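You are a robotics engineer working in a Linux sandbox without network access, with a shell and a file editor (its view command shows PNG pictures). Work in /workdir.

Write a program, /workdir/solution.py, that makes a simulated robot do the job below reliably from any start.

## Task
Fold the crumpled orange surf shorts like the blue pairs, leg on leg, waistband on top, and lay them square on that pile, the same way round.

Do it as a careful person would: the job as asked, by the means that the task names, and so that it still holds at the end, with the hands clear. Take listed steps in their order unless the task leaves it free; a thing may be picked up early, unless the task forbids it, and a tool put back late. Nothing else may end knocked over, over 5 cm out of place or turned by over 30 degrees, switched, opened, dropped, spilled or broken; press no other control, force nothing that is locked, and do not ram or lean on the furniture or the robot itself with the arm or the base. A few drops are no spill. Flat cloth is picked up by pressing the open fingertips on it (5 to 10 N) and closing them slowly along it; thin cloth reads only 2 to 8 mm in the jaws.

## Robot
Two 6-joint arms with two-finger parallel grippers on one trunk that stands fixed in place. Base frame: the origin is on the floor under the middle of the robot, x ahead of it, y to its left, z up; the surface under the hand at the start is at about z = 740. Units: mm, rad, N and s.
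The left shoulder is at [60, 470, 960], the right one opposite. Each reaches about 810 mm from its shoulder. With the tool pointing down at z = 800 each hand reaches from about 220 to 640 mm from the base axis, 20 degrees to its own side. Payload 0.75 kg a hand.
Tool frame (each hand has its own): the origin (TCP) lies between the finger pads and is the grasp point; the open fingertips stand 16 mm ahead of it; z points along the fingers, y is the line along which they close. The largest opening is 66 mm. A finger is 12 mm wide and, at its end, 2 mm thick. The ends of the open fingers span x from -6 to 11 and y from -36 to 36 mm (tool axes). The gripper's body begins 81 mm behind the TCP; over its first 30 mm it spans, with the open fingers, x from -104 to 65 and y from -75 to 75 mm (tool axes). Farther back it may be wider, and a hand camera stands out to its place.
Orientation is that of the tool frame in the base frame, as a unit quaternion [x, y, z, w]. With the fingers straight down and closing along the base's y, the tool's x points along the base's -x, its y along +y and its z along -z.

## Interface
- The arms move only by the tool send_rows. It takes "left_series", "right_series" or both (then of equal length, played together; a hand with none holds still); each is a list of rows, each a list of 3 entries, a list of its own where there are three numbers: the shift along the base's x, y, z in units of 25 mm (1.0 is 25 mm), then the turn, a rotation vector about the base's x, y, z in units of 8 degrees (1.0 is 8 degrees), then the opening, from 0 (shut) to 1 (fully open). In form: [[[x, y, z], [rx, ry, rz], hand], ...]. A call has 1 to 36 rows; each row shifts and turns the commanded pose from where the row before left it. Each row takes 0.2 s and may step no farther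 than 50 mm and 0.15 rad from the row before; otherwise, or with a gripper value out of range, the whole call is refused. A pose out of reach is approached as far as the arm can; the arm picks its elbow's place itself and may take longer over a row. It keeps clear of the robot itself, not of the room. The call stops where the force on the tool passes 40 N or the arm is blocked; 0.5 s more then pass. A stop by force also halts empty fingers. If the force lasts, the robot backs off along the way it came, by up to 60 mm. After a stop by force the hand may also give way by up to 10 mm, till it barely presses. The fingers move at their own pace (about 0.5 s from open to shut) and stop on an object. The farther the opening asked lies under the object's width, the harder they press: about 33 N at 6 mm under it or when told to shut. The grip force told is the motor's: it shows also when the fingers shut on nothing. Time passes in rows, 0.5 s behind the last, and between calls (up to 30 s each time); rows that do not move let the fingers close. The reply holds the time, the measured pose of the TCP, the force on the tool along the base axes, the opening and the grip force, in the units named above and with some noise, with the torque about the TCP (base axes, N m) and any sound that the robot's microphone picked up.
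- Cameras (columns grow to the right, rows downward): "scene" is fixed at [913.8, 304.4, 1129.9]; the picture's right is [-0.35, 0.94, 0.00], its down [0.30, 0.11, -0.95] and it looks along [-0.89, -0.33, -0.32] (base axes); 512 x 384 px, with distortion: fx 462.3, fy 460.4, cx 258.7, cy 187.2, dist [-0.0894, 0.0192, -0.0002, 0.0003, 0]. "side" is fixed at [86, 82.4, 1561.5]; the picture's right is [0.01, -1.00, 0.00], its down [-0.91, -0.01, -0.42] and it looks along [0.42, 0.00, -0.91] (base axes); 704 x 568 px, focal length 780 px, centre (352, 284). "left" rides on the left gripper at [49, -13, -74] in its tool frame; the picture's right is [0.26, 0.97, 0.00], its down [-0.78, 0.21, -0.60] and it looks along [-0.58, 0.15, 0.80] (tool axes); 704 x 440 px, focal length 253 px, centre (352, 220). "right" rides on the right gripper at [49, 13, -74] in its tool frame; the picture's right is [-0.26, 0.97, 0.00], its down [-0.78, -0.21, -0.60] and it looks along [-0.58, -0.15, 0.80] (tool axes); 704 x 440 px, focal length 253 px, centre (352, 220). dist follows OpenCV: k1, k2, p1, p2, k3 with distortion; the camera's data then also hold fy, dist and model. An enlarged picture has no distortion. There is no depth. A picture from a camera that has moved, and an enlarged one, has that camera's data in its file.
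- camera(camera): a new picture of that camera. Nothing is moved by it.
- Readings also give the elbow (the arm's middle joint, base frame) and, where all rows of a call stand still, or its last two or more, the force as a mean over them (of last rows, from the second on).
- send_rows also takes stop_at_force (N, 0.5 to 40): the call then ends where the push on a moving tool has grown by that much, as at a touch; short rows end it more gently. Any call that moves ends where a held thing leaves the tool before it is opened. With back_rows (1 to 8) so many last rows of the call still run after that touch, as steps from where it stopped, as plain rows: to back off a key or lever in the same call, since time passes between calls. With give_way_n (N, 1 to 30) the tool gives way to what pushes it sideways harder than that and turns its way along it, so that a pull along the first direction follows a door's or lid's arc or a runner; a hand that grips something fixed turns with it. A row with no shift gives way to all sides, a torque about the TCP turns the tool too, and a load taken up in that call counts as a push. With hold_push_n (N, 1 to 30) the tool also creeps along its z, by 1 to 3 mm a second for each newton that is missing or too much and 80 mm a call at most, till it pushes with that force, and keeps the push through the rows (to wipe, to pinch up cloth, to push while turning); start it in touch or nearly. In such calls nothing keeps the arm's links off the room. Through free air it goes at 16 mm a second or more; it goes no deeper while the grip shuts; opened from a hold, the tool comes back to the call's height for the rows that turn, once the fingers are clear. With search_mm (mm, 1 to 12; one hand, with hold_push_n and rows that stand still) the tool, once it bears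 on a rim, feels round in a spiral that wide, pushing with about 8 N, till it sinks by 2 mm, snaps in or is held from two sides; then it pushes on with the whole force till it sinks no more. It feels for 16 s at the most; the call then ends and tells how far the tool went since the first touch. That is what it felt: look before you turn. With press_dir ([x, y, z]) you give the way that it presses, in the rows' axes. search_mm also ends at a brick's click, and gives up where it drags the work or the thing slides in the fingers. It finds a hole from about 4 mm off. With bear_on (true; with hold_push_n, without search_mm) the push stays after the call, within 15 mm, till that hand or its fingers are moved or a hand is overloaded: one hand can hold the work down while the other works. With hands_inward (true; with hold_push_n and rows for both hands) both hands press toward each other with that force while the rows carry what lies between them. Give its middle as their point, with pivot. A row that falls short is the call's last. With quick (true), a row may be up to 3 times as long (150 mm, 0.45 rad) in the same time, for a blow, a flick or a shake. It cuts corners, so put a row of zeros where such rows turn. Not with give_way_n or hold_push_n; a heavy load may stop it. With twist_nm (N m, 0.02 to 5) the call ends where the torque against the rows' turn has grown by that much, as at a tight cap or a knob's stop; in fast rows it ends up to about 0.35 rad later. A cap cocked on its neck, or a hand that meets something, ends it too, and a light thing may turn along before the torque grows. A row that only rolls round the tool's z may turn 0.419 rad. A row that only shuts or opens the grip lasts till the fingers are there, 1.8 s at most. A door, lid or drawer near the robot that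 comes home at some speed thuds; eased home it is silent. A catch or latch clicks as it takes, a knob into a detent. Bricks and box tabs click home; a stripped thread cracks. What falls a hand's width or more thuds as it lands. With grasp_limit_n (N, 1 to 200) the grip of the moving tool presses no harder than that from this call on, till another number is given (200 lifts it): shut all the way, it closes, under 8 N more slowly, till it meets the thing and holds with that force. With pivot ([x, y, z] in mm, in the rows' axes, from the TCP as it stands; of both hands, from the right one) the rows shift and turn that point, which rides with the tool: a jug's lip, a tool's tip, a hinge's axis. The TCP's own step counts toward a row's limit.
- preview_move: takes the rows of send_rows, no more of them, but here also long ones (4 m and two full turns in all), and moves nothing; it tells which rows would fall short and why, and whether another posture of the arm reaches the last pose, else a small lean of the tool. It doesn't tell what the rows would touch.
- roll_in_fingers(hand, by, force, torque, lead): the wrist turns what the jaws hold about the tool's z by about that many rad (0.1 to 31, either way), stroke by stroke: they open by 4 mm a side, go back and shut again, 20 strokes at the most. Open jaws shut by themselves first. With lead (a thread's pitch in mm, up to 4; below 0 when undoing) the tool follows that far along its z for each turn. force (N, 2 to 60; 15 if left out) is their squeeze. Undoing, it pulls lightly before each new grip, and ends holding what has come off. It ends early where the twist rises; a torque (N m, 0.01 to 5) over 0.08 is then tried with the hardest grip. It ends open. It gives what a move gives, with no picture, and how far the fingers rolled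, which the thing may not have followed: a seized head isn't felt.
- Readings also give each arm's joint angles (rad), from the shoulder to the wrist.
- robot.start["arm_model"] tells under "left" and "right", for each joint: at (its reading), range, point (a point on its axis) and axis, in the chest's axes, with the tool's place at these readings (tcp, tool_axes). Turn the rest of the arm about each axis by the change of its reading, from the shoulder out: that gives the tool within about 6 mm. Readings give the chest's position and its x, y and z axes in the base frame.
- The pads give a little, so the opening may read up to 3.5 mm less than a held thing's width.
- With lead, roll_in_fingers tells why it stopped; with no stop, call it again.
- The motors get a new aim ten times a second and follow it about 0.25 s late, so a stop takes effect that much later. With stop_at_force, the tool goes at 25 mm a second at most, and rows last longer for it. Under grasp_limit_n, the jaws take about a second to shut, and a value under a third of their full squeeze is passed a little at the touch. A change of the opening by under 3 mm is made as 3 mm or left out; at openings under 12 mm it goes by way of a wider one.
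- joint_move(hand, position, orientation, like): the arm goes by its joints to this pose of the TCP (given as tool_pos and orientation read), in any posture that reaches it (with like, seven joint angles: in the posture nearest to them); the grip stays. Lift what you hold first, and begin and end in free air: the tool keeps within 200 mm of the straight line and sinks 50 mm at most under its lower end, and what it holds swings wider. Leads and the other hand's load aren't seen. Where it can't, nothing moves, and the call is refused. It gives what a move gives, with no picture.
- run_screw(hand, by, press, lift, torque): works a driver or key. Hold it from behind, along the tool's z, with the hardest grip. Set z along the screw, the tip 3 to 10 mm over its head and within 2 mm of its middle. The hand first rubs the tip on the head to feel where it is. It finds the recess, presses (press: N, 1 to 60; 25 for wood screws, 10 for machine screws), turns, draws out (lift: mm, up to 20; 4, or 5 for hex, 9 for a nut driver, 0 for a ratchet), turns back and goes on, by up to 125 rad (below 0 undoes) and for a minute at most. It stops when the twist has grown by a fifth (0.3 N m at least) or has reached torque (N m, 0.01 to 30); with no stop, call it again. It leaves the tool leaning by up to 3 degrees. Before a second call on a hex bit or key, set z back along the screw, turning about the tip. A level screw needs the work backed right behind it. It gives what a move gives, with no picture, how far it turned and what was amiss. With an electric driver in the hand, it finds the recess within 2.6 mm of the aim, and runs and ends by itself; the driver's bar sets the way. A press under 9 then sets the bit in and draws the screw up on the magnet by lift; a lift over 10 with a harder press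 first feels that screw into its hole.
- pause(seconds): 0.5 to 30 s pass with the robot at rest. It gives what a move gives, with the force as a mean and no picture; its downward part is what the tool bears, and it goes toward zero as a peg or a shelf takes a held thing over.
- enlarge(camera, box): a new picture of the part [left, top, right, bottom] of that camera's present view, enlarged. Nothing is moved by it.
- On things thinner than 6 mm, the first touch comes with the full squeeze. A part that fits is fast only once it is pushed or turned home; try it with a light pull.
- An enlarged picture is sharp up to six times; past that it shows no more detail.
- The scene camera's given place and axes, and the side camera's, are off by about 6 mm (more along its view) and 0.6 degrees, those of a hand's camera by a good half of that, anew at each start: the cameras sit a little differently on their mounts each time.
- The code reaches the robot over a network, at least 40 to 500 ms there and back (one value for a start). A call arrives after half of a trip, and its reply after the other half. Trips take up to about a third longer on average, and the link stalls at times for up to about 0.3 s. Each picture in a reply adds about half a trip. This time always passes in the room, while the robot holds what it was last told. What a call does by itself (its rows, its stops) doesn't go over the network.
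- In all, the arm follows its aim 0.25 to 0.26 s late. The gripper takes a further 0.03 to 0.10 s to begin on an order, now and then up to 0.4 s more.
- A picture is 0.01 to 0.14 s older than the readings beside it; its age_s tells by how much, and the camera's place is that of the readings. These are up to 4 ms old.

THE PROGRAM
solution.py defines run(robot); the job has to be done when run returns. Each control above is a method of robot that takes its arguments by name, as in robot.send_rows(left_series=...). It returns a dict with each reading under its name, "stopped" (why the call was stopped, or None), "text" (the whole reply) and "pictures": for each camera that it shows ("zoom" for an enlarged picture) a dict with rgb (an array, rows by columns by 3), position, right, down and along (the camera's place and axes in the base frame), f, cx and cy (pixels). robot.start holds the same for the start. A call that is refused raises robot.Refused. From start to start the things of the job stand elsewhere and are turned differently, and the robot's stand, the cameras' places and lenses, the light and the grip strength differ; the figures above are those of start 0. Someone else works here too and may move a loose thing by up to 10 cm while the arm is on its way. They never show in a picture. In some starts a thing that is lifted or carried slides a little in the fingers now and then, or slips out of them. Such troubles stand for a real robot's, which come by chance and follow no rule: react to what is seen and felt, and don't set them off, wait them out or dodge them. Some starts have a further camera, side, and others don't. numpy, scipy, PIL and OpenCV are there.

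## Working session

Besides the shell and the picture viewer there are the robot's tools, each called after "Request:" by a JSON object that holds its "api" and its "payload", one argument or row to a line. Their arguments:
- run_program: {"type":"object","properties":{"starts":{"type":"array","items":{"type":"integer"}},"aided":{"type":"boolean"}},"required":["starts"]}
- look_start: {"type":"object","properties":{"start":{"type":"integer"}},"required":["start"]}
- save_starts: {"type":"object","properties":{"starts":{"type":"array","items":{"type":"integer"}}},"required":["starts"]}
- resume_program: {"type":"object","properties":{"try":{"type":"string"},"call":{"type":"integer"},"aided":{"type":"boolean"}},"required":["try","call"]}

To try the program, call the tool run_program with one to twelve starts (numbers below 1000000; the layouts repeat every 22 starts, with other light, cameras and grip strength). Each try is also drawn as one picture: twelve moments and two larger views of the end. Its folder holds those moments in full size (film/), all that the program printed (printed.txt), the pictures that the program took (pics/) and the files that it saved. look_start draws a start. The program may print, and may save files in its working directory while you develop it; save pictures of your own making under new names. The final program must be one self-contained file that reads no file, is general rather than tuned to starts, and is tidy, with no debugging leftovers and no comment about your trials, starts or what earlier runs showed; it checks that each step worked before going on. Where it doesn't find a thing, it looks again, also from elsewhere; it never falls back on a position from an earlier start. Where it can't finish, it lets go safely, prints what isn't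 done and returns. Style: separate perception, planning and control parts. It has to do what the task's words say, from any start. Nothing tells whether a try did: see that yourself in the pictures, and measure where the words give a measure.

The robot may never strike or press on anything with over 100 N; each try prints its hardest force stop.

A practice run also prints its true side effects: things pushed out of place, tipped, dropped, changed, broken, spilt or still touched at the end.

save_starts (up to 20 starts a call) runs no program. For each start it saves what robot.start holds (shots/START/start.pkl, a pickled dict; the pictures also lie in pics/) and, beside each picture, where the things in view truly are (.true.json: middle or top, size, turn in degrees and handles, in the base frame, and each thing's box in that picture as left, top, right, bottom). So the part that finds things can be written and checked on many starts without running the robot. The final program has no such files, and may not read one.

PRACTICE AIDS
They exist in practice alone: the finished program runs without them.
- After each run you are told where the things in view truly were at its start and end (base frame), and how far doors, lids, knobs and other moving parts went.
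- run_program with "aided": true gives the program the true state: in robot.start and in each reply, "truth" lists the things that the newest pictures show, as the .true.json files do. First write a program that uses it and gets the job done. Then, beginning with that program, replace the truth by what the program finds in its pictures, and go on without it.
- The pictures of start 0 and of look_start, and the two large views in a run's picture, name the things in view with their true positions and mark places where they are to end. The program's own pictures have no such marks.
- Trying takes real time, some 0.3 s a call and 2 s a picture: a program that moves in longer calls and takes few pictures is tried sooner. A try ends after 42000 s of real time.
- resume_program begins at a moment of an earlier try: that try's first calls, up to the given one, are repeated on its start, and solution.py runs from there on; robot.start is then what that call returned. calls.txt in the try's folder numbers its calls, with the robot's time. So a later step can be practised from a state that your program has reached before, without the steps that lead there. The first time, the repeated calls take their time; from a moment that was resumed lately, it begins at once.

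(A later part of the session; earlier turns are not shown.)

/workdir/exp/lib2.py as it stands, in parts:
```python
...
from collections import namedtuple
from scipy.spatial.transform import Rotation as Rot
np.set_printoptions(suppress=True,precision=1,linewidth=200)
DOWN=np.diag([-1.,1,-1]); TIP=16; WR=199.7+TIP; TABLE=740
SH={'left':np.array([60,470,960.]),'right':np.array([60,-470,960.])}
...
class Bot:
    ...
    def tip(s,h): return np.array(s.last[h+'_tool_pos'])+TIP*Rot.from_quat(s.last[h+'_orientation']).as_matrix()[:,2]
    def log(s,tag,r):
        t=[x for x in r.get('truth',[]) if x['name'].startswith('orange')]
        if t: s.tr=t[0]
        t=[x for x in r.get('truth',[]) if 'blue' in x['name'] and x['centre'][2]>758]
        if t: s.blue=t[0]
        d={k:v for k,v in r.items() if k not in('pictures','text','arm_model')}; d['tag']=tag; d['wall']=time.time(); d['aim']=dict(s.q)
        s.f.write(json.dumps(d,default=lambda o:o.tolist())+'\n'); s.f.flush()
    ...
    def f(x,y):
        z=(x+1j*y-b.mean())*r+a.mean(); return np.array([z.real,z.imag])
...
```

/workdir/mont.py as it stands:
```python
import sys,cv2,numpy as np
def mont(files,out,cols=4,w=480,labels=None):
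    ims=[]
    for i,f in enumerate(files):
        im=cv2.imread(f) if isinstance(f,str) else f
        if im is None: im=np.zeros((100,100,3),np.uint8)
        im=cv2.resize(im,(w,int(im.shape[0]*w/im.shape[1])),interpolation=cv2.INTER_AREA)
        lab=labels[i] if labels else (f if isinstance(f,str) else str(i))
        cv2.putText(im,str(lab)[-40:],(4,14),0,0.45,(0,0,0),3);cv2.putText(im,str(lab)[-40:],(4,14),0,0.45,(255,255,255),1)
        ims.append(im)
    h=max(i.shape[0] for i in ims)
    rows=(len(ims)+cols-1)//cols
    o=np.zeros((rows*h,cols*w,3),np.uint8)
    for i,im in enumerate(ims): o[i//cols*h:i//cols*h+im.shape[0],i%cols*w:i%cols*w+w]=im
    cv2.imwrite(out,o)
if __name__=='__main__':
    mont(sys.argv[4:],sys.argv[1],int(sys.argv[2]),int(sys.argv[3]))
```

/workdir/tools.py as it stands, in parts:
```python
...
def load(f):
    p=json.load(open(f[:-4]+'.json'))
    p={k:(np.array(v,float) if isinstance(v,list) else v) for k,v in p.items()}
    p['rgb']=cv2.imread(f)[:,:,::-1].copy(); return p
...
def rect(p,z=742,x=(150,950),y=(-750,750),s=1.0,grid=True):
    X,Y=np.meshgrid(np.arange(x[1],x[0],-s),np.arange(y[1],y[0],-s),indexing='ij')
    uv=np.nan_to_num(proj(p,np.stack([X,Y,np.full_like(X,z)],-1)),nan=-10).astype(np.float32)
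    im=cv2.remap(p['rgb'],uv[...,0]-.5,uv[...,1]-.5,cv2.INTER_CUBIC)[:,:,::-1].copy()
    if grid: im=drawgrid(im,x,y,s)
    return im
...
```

View /workdir/tmp/a1.png

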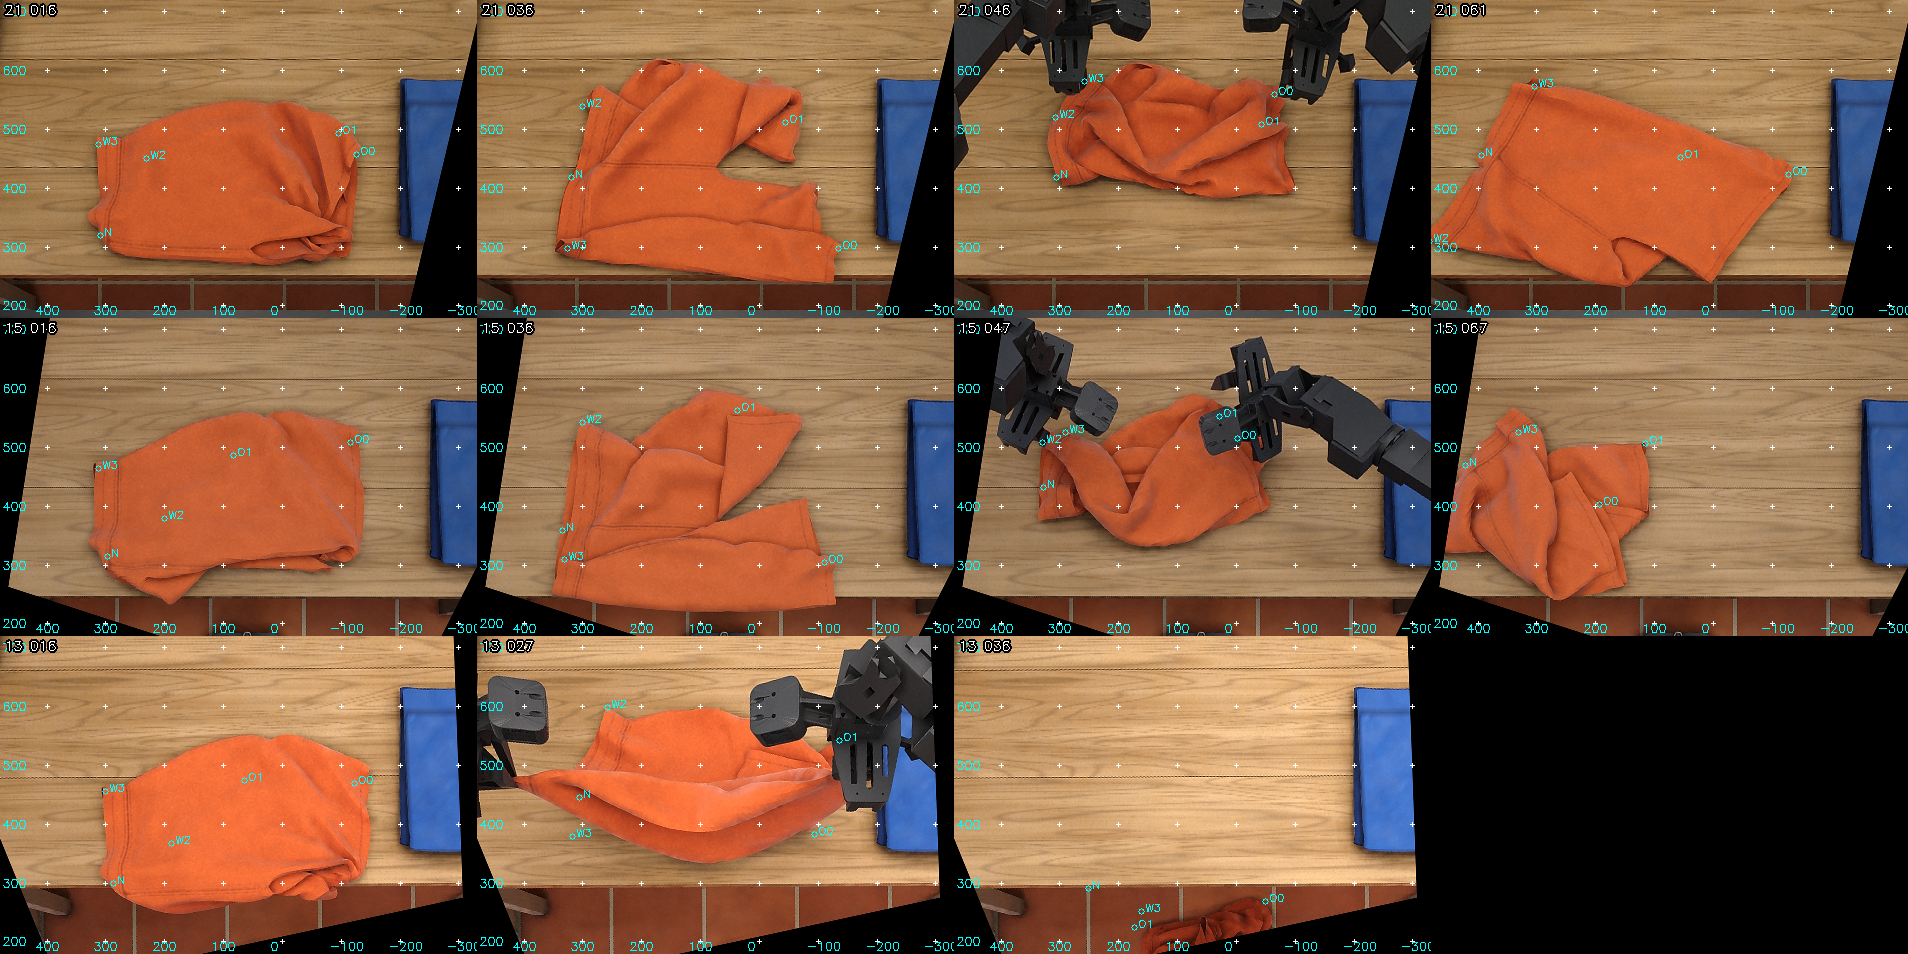

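View /workdir/tmp/a2.png

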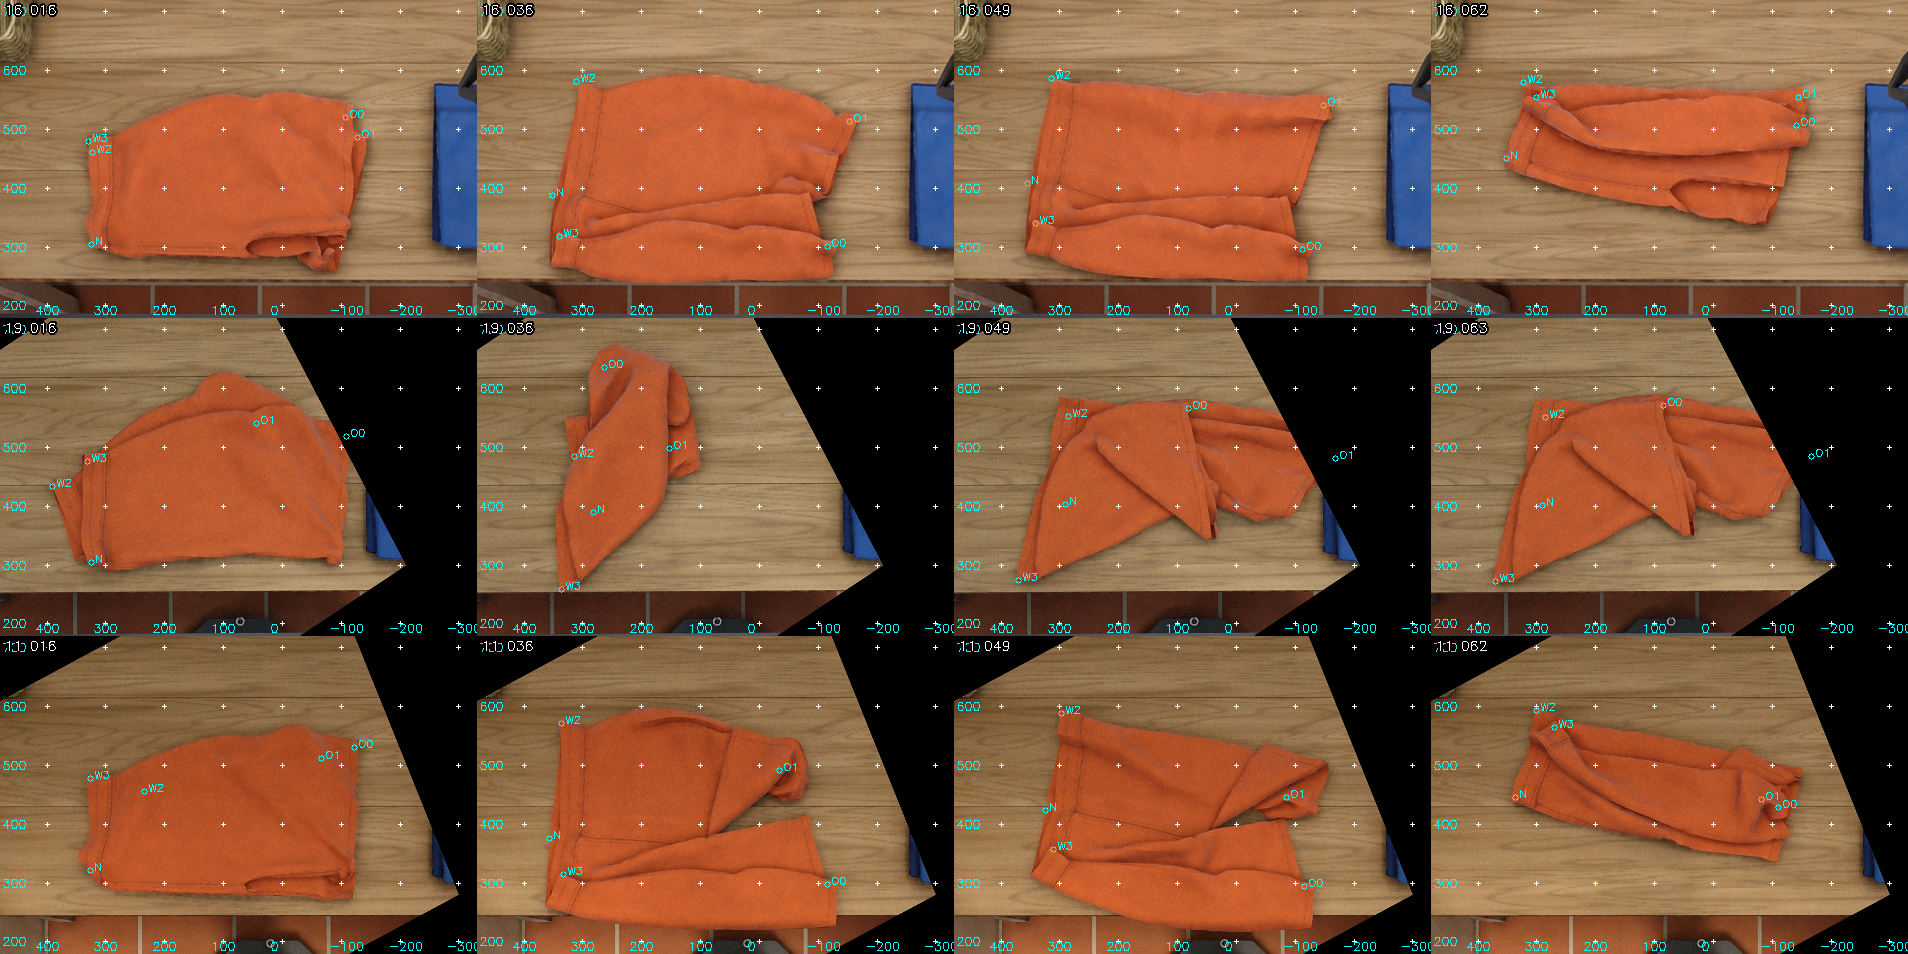

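```bash
cd /workdir && ls runs | sed 's/_start.*//' | sort | uniq -c; cat tools.py; cat > tmp/r1stat.py <<'E'
import json,glob,numpy as np
np.set_printoptions(suppress=True,precision=0,linewidth=200)
def hf(t):
    a=np.array(t['own_corners'])[:,:2].tolist()+[t['neck'][:2]]
    b=[[492,92],[467,214],[479,158],[531,136],[446,265]]
    a=np.array(a)@[1,1j]; b=np.array(b)@[1,1j]
    r=((a-a.mean())*np.conj(b-b.mean())).sum(); r/=abs(r)
    return (lambda p:((p[0]+1j*p[1])-a.mean())/r+b.mean()),np.degrees(np.angle(r))
for R in sorted(glob.glob('runs/00[4-9]_start*')):
    try: D=[json.loads(l) for l in open(R+'/log.jsonl')]
    except: continue
    t0=[x for x in D[0]['truth'] if x['name'].startswith('orange')][0]; f,a=hf(t0)
    i=next(i for i,d in enumerate(D) if d.get('right_opening',99)<20 or d.get('left_opening',99)<20)
    d=D[i]; j=next(j for j in range(i+1,len(D)) if D[j].get('left_opening',0)>25)
    k=next((k for k in range(j,len(D)) if D[k]['tag'].startswith('cam') and any(x['name'].startswith('orange') for x in D[k].get('truth',[]))),None)
    if k is None: continue
    t=[x for x in D[k]['truth'] if x['name'].startswith('orange')][0]; c=np.array(t['own_corners'])
    ld=[e for e in D[i+1:j] if 'left_opening' in e]
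    print(R[5:],d['tag'],'a%.0f'%a,'L',d['left_opening'],'R',d['right_opening'],'later',[(e['left_opening'],e['right_opening']) for e in ld][-1:],'Lp',np.round(f(d['aim']['left'][:2])),'Rp',np.round(f(d['aim']['right'][:2])),'dO %.0f dW %.0f'%(np.linalg.norm(c[0]-c[1]),np.linalg.norm(c[2]-c[3])),'z',d['left_tool_pos'][2],d['right_tool_pos'][2])
E
python tmp/r1stat.py; which gcc cc clang g++ tcc; python -c "import numba" 
```

```text
      1 002
      1 004
      1 005
      4 006
     12 007
     12 008
     12 009
import numpy as np, cv2, json, glob, pickle
from mont import mont
np.set_printoptions(suppress=True,precision=1,linewidth=200)
def load(f):
    p=json.load(open(f[:-4]+'.json'))
    p={k:(np.array(v,float) if isinstance(v,list) else v) for k,v in p.items()}
    p['rgb']=cv2.imread(f)[:,:,::-1].copy(); return p
def proj(p,P):
    d=np.asarray(P,float)-p['position']; z=d@p['along']; z=np.where(z>1,z,np.nan); x=d@p['right']/z; y=d@p['down']/z
    if 'dist' in p:
        k=p['dist']; r=x*x+y*y; s=1+k[0]*r+k[1]*r*r; x,y=x*s,y*s
    return np.stack([p['cx']+p['f']*x,p['cy']+p.get('fy',p['f'])*y],-1)
def rect(p,z=742,x=(150,950),y=(-750,750),s=1.0,grid=True):
    X,Y=np.meshgrid(np.arange(x[1],x[0],-s),np.arange(y[1],y[0],-s),indexing='ij')
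    uv=np.nan_to_num(proj(p,np.stack([X,Y,np.full_like(X,z)],-1)),nan=-10).astype(np.float32)
    im=cv2.remap(p['rgb'],uv[...,0]-.5,uv[...,1]-.5,cv2.INTER_CUBIC)[:,:,::-1].copy()
    if grid: im=drawgrid(im,x,y,s)
    return im
def drawgrid(im,x,y,s):
    for gx in range(int(np.ceil(x[0]/100))*100,x[1],100):
        for gy in range(int(np.ceil(y[0]/100))*100,y[1],100):
            cv2.drawMarker(im,(int((y[1]-gy)/s),int((x[1]-gx)/s)),(255,255,255),cv2.MARKER_CROSS,5)
        cv2.putText(im,str(gx),(2,int((x[1]-gx)/s)+4),0,.4,(255,255,0),1)
    for gy in range(int(np.ceil(y[0]/100))*100,y[1],100): cv2.putText(im,str(gy),(int((y[1]-gy)/s)-12,im.shape[0]-4),0,.4,(255,255,0),1)
    return im
def ray(p,u,v):
    d=p['along']+p['right']*(u-p['cx'])/p['f']+p['down']*(v-p['cy'])/p.get('fy',p['f']); return d/np.linalg.norm(d)
def tri(*obs):
    A=np.zeros((3,3));b=np.zeros(3)
    for p,u,v in obs:
        d=ray(p,u,v); M=np.eye(3)-np.outer(d,d); A+=M; b+=M@p['position']
    x=np.linalg.solve(A,b); return x,[round(float(np.linalg.norm(np.cross(x-p['position'],ray(p,u,v)))),1) for p,u,v in obs]Traceback (most recent call last):
  File "/workdir/tmp/r1stat.py", line 19, in <module>
    print(R[5:],d['tag'],'a%.0f'%a,'L',d['left_opening'],'R',d['right_opening'],'later',[(e['left_opening'],e['right_opening']) for e in ld][-1:],'Lp',np.round(f(d['aim']['left'][:2])),'Rp',np.round(f(d['aim']['right'][:2])),'dO %.0f dW %.0f'%(np.linalg.norm(c[0]-c[1]),np.linalg.norm(c[2]-c[3])),'z',d['left_tool_pos'][2],d['right_tool_pos'][2])
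                                                                                                                                                                ~^^^^^^^^^^^^^^^^^^^^^^
  File "/workdir/tmp/r1stat.py", line 8, in <lambda>
    return (lambda p:((p[0]+1j*p[1])-a.mean())/r+b.mean()),np.degrees(np.angle(r))
                            ~~^~~~~
TypeError: can't multiply sequence by non-int of type 'complex'
which: no gcc in (/usr/local/sbin:/usr/local/bin:/usr/sbin:/usr/bin:/sbin:/bin)
which: no cc in (/usr/local/sbin:/usr/local/bin:/usr/sbin:/usr/bin:/sbin:/bin)
which: no clang in (/usr/local/sbin:/usr/local/bin:/usr/sbin:/usr/bin:/sbin:/bin)
which: no g++ in (/usr/local/sbin:/usr/local/bin:/usr/sbin:/usr/bin:/sbin:/bin)
which: no tcc in (/usr/local/sbin:/usr/local/bin:/usr/sbin:/usr/bin:/sbin:/bin)
Traceback (most recent call last):
  File "<string>", line 1, in <module>
    import numba
ModuleNotFoundError: No module named 'numba'
```

```bash
cd /workdir && python - <<'E'
import re
s=open('tmp/r1stat.py').read()
s=s.replace("'Lp',np.round(f(d['aim']['left'][:2])),'Rp',np.round(f(d['aim']['right'][:2]))","'Lp',np.round(f(tip(d,'left'))),'Rp',np.round(f(tip(d,'right')))")
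s=s.replace("for R in sorted","from scipy.spatial.transform import Rotation as Rot\ndef tip(d,h): return np.array(d[h+'_tool_pos'])+16*Rot.from_quat(d[h+'_orientation']).as_matrix()[:,2]\nfor R in sorted")
s=s.replace("00[4-9]","00[6-9]")
open('tmp/r1stat.py','w').write(s)
E
python tmp/r1stat.py; python - <<'E'
from tools import *
ims=[rect(load(f'shots/{s}/pics/000_side.png'),770,(250,680),(-80,380),.55) for s in (0,17)]
cv2.imwrite('tmp/a1.png',np.hstack(ims))
E
```

```text
007_start0 pinch a0 L 7.7 R 65.9 later [(7.0, 2.9)] Lp (443+237j) Rp (332-298j) dO 555 dW 84 z 768.1 1083.2
007_start11 pinch a-18 L 6.8 R 6.5 later [(6.8, 2.7)] Lp (441+235j) Rp (317+87j) dO 139 dW 43 z 769.4 759.7
007_start12 pinch a-9 L 7.1 R 1.8 later [(6.2, 1.8)] Lp (440+235j) Rp (395+71j) dO 57 dW 51 z 769.5 794.9
007_start13 pinch a-23 L 9.5 R 66.1 later [(7.2, 66.1)] Lp (443+236j) Rp (461-338j) dO 103 dW 139 z 765.6 1083.9
007_start14 pinch a-18 L 7.3 R 66.1 later [(7.0, 66.1)] Lp (444+238j) Rp (462-325j) dO 301 dW 94 z 767.7 1082.1
007_start15 pinch a-5 L 10.6 R 66.0 later [(7.0, 0.0)] Lp (443+237j) Rp (342-258j) dO 235 dW 99 z 770.5 1083.2
007_start16 pinch a7 L 8.4 R 65.9 later [(6.0, 3.2)] Lp (442+239j) Rp (275-251j) dO 429 dW 261 z 768.4 1083.3
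007_start17 pinch a-7 L 7.8 R 66.0 later [(6.2, 16.1)] Lp (440+237j) Rp (387-314j) dO 103 dW 69 z 766.8 1086.1
007_start19 pinch a4 L 8.4 R 65.9 later [(6.9, 4.8)] Lp (446+241j) Rp (285-365j) dO 552 dW 87 z 767.2 1084.9
007_start21 pinch a-24 L 6.5 R 65.9 later [(5.8, 65.9)] Lp (445+238j) Rp (457-285j) dO 174 dW 89 z 768.9 1083.4
007_start3 pinch a-16 L 9.8 R 66.1 later [(7.3, 66.1)] Lp (442+236j) Rp (406-266j) dO 176 dW 121 z 768.3 1081.3
007_start7 pinch a-2 L 8.2 R 66.0 later [(7.6, 66.0)] Lp (440+237j) Rp (299-198j) dO 313 dW 85 z 770.3 1083.0
008_start0 pinch a0 L 8.3 R 2.1 later [(7.4, 1.8)] Lp (443+238j) Rp (315+86j) dO 400 dW 131 z 767.7 759.5
008_start11 pinch a-18 L 8.4 R 5.3 later [(6.5, 7.6)] Lp (441+235j) Rp (326+68j) dO 246 dW 159 z 769.5 759.1
008_start12 pinch a-9 L 6.9 R 6.2 later [(6.0, 3.0)] Lp (440+234j) Rp (386+8j) dO 82 dW 57 z 769.3 756.4
008_start13 pinch a-23 L 8.7 R 5.3 later [(6.8, 3.4)] Lp (443+238j) Rp (319+93j) dO 137 dW 71 z 765.5 764.3
008_start14 pinch a-18 L 7.8 R 5.9 later [(7.3, 3.1)] Lp (456+233j) Rp (317+89j) dO 136 dW 48 z 767.2 761.9
008_start15 pinch a-5 L 13.6 R 7.8 later [(8.4, 3.4)] Lp (443+237j) Rp (308+64j) dO 270 dW 125 z 771.2 756.2
008_start16 pinch a7 L 7.8 R 8.3 later [(6.7, 3.6)] Lp (442+238j) Rp (308+66j) dO 206 dW 56 z 768.1 754.8
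008_start17 pinch a-7 L 8.4 R 5.9 later [(6.5, 2.8)] Lp (442+240j) Rp (316+87j) dO 151 dW 36 z 765.9 763.6
008_start19 pinch a4 L 8.2 R 6.1 later [(7.1, 65.9)] Lp (445+237j) Rp (320+89j) dO 368 dW 124 z 767.7 767.4
008_start21 pinch a-24 L 7.9 R 4.0 later [(6.5, 1.8)] Lp (446+242j) Rp (316+90j) dO 283 dW 174 z 767.7 762.8
008_start3 pinch a-16 L 10.9 R 6.2 later [(8.7, 3.6)] Lp (442+235j) Rp (307+68j) dO 197 dW 163 z 768.7 761.6
008_start7 pinch a-2 L 8.6 R 6.7 later [(7.9, 4.4)] Lp (441+237j) Rp (326+68j) dO 209 dW 162 z 770.0 758.3
009_start0 shut a0 L 8.6 R 0.0 later [(6.9, 0.0)] Lp (445+237j) Rp (315+87j) dO 86 dW 93 z 767.3 759.1
009_start11 shut a-18 L 7.2 R 5.7 later [(6.5, 2.7)] Lp (441+237j) Rp (317+88j) dO 59 dW 94 z 768.7 759.8
009_start12 shut a-9 L 5.8 R 7.6 later [(5.8, 3.7)] Lp (442+235j) Rp (314+85j) dO 42 dW 35 z 769.1 758.2
009_start13 shut a-23 L 10.6 R 5.3 later [(9.1, 4.2)] Lp (443+233j) Rp (322+95j) dO 188 dW 144 z 765.1 765.5
009_start14 shut a-18 L 8.1 R 6.4 later [(7.8, 2.8)] Lp (445+238j) Rp (315+90j) dO 380 dW 131 z 767.9 762.9
009_start15 shut a-5 L 10.4 R 8.6 later [(8.6, 4.0)] Lp (444+237j) Rp (316+83j) dO 200 dW 141 z 770.4 758.2
009_start16 shut a7 L 7.6 R 4.8 later [(6.9, 4.5)] Lp (443+238j) Rp (316+85j) dO 41 dW 34 z 767.1 758.6
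009_start17 shut a-7 L 7.8 R 6.2 later [(8.1, 4.3)] Lp (442+236j) Rp (317+88j) dO 173 dW 140 z 766.7 763.5
009_start19 shut a4 L 8.6 R 8.0 later [(6.1, 6.3)] Lp (445+237j) Rp (319+89j) dO 155 dW 76 z 767.2 766.8
009_start21 shut a-24 L 6.8 R 5.4 later [(6.8, 5.0)] Lp (446+236j) Rp (317+90j) dO 49 dW 85 z 768.7 763.0
009_start3 shut a-16 L 8.7 R 6.7 later [(7.6, 3.9)] Lp (443+237j) Rp (319+87j) dO 17 dW 37 z 767.5 763.4
009_start7 shut a-2 L 7.5 R 8.2 later [(7.3, 3.9)] Lp (443+236j) Rp (316+87j) dO 171 dW 141 z 770.2 759.2
```

View /workdir/tmp/a1.png

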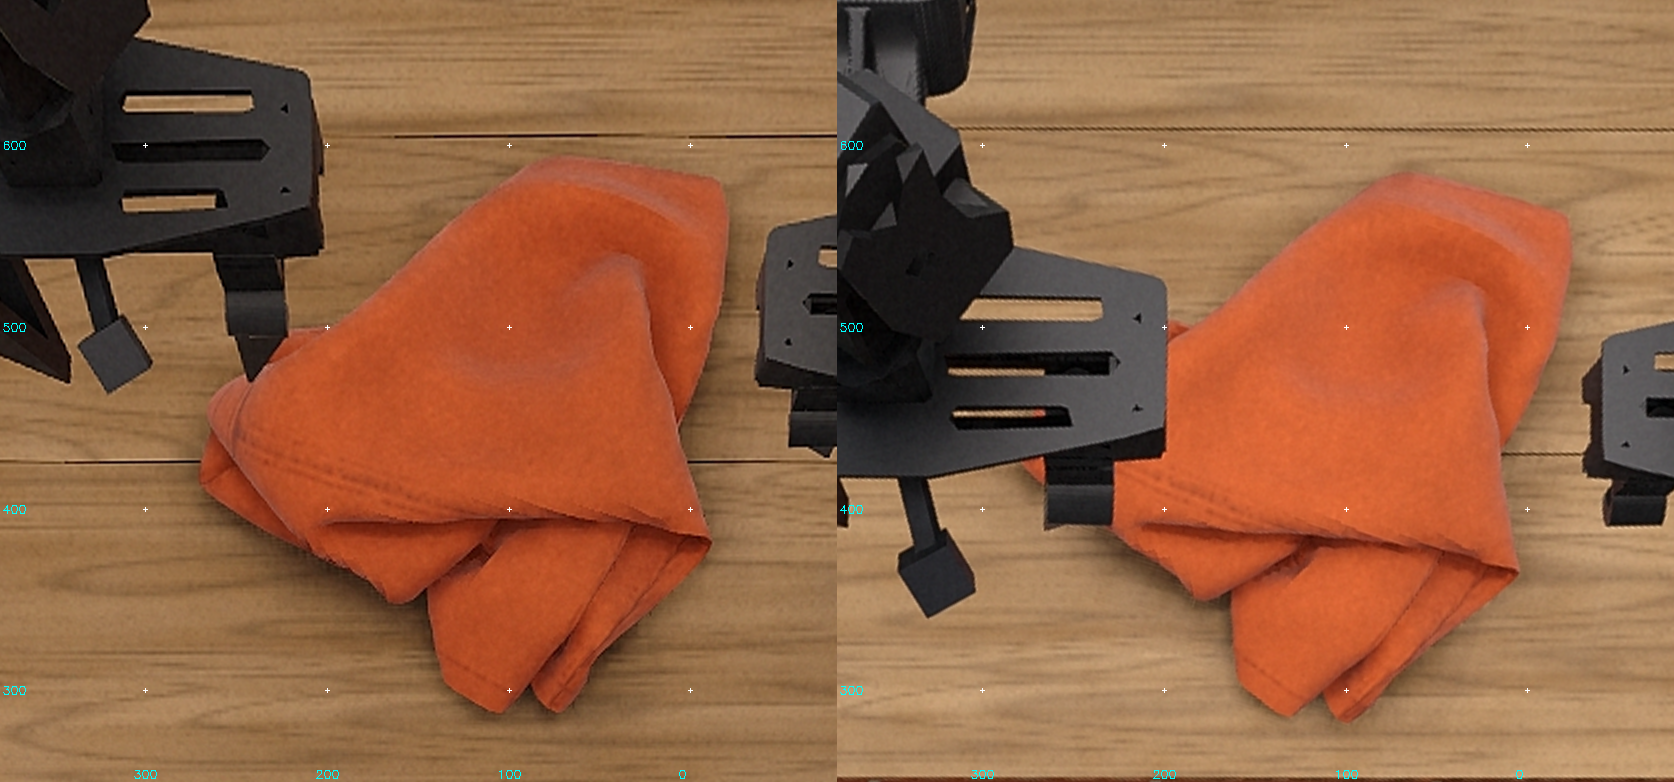

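```bash
cd /workdir && python - <<'E'
from tools import *
ims=[];labs=[]
for s in (7,16,11):
    R=f'runs/009_start{s}'; 
    for f in sorted(glob.glob(R+'/pics/*.png'))[-10:]:
        n=f.split('/')[-1][:-4]
        if n[4:] in('scene','side'): ims.append(cv2.resize(cv2.imread(f),(480,372),interpolation=cv2.INTER_AREA)); labs.append(f'{s} {n}')
    ims=ims[:len(ims)]
    print(s,open(R+'/printed.txt').read()[-900:])
print(labs)
mont(ims,'tmp/a1.png',4,475,labs)
E
```

```text
7 variant 4; grab 8.8 [7.5, 8.2]; grab 26.8 [5.5, 7.7]; d 412; nocorner [528. -55. 741.]; four [264.1 354.1] [ 260. -122.] [542.  271.5] [541.2 -59.8]; grab 50.7 [2.8, 4.7]; grab 61.7 [7.8, 7.5]; fold [309.3 171.8   0. ] [465.3  -7.2   0. ] 41; grab 82.2 [2.8, 3.1]; END 97.1

16 variant 9; grab 8.6 [7.6, 4.8]; grab 26.3 [4.2, 3.5]; d 403; four [270.  353.8] [ 261.4 -123.4] [572.7 305.3] [ 522.  -161.8]; grab 47.7 [7.6, 2.8]; grab 61.9 [9.1, 6.4]; fold [369.8 107.    0. ] [568.2  19.7   0. ] 66; grab 76.4 [6.9, 2.9]; END 90.7

11 variant 11; grab 7.9 [7.2, 5.7]; grab 25.4 [7.6, 6.5]; d 415; four [262.4 362. ] [ 260. -128.] [570. 336.] [544. -59.]; grab 45.8 [7.2, 2.7]; grab 60.0 [7.2, 7.6]; fold [374.8 104.    0. ] [529.5  -1.4   0. ] 56; grab 75.2 [8.0, 6.1]; !carry t=80.6 left (row 22: the arm can't take that pose from this posture; sho; END 90.4

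['7 061_side', '7 070_scene', '7 071_side', '7 076_side', '7 077_scene', '16 062_side', '16 071_scene', '16 072_side', '16 077_side', '16 078_scene', '11 062_side', '11 074_scene', '11 075_side', '11 080_side', '11 081_scene']
```

View /workdir/tmp/a1.png

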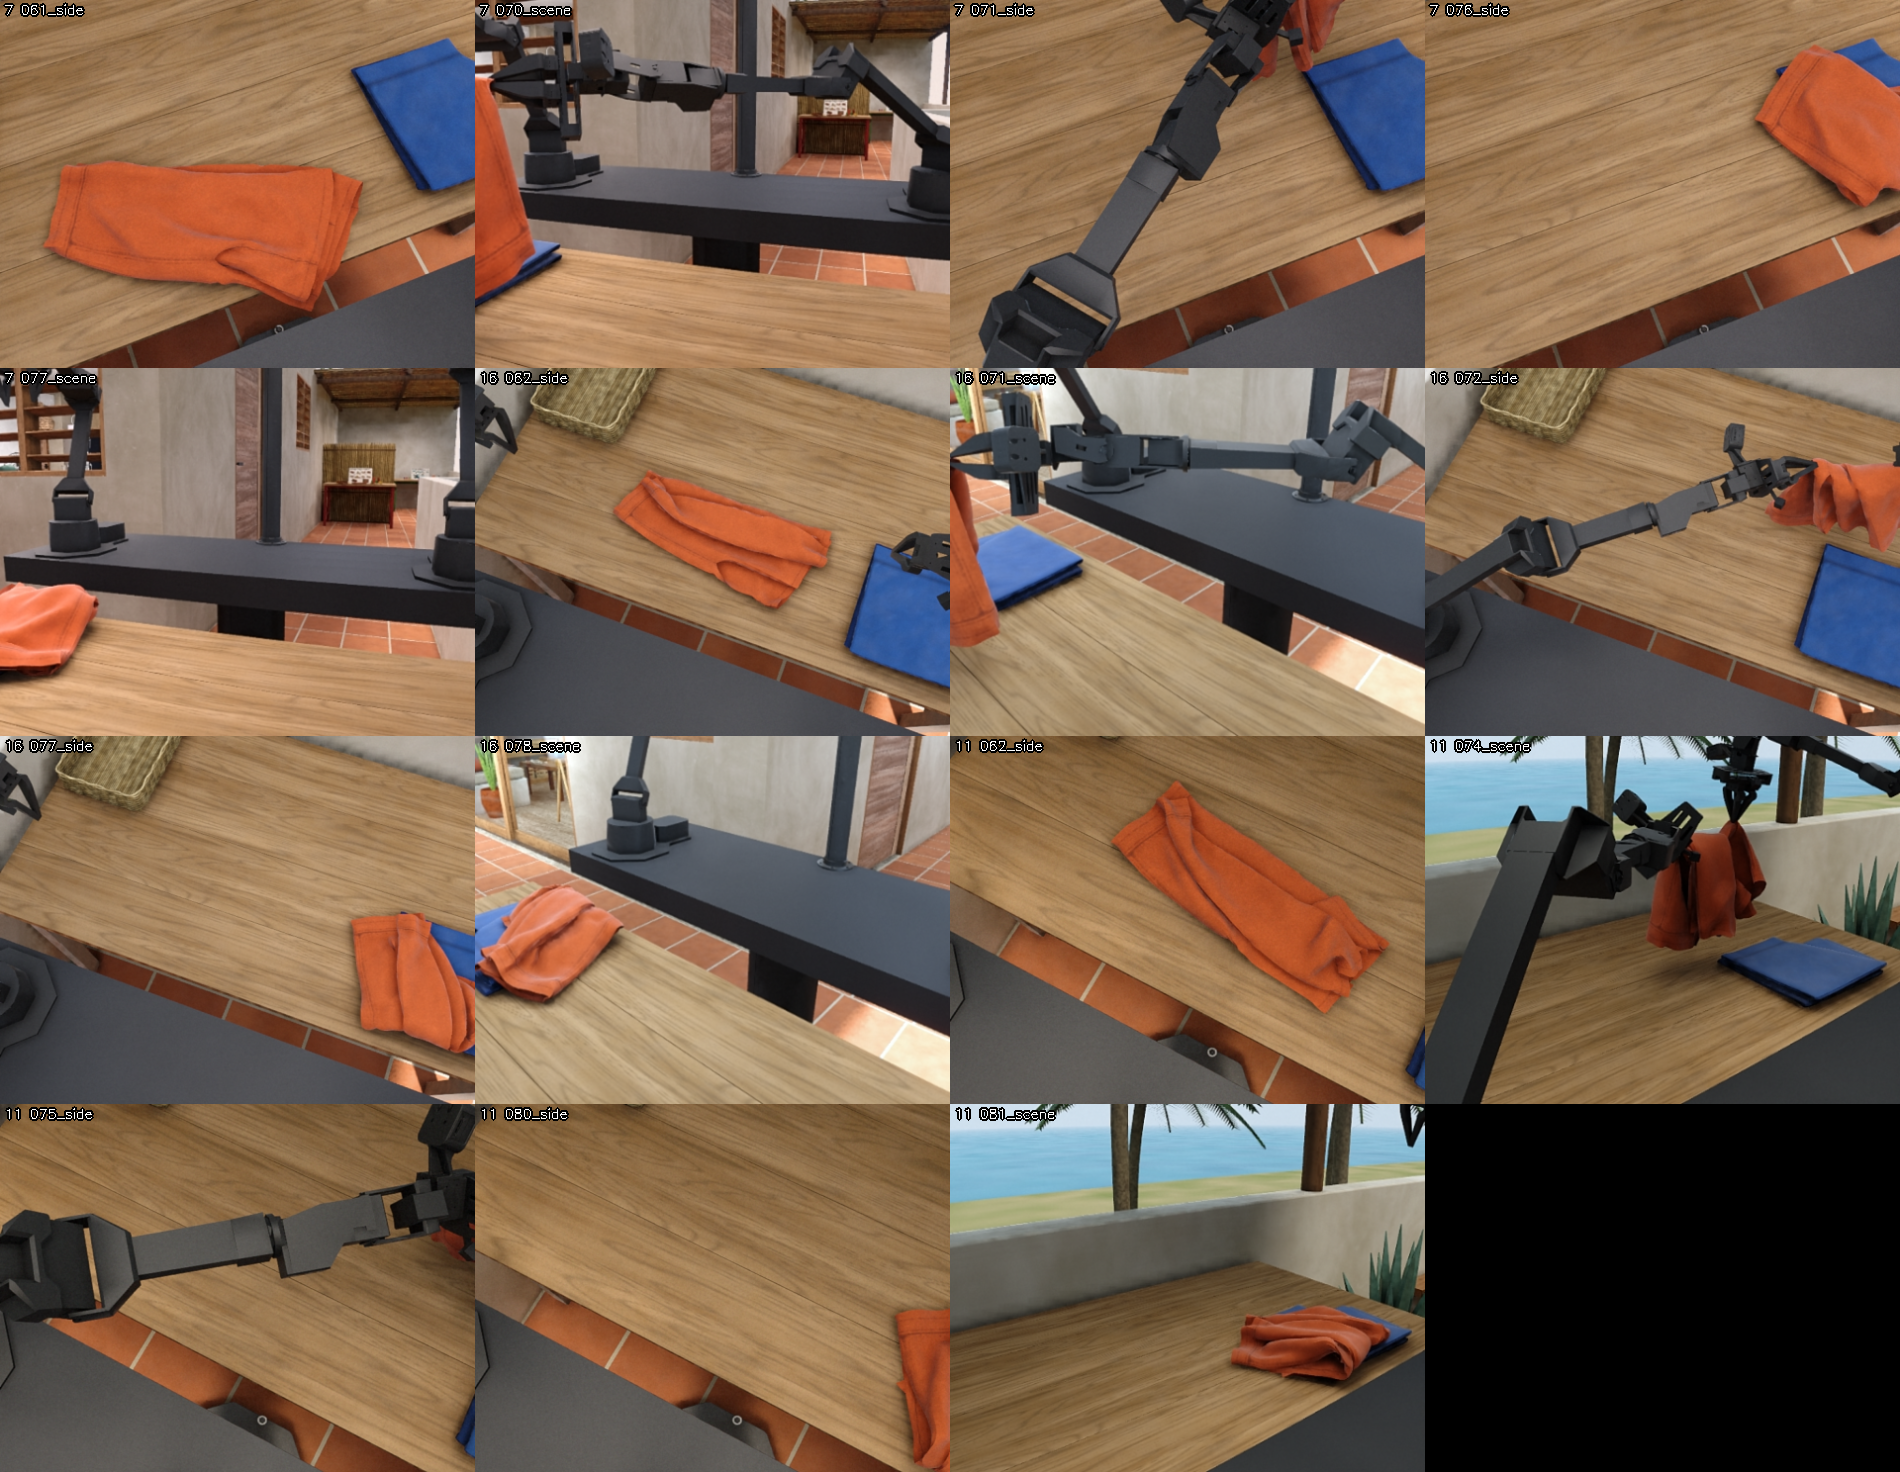

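```bash
cd /workdir && python - <<'E'
from tools import *
ims=[];labs=[]
for s in (3,7,16):
    R=f'runs/009_start{s}'
    for n in ('007_left','008_right'):
        f=glob.glob(R+'/pics/00[6-9]_'+n[4:]+'.png')[0]
        ims.append(cv2.imread(f)); labs.append(f'{s} {n}')
mont(ims,'tmp/a1.png',2,800,labs)
d=pickle.load(open('shots/0/start.pkl','rb'))
print(open('shots/0/pics/000_side.true.json').read()[:1500])
ims=[];labs=[]
for s in range(22):
    p=load(f'shots/{s}/pics/000_scene.png'); t=[x for x in json.load(open(f'shots/{s}/pics/000_scene.true.json')) if x['name'].startswith('orange')] if isinstance(json.load(open(f'shots/{s}/pics/000_scene.true.json')),list) else None
    if not t: continue
    b=np.array(t[0]['box']).astype(int); im=p['rgb'][max(b[1]-15,0):b[3]+15,max(b[0]-15,0):b[2]+15,::-1]
    ims.append(cv2.resize(im,(470,260),interpolation=cv2.INTER_CUBIC)); labs.append(str(s))
mont(ims,'tmp/a2.png',4,470,labs)
E
```

```text
{"time_s": 0.0, "things": [{"name": "orange surf shorts", "centre": [443.0, 123.0, 767.0], "corners": [[292.0, 80.0, 754.0], [572.0, -22.0, 745.0], [604.0, 78.0, 742.0], [423.0, 272.0, 760.0]], "top_z": 825.0, "own_corners": [[492.0, 92.0, 741.0], [467.0, 214.0, 741.0], [479.0, 158.0, 753.0], [531.0, 136.0, 741.0]], "lies_open": 0.24, "neck": [446.0, 265.0, 773.0], "box": [183, 175, 443, 428]}, {"name": "folded blue shorts", "centre": [436.0, -410.0, 764.0], "size": [317.0, 278.0, 16.0], "yaw": -89.0, "tilt": 0, "foot_top_z": [756.0, 772.0], "box": [651, 242, 704, 418]}, {"name": "folded blue shorts", "centre": [428.0, -413.0, 748.0], "size": [317.0, 278.0, 16.0], "yaw": -91.0, "tilt": 0, "foot_top_z": [737.0, 758.0], "box": [645, 279, 682, 411]}]}Traceback (most recent call last):
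  File "<stdin>", line 17, in <module>
  File "/workdir/mont.py", line 11, in mont
    h=max(i.shape[0] for i in ims)
ValueError: max() iterable argument is empty
```

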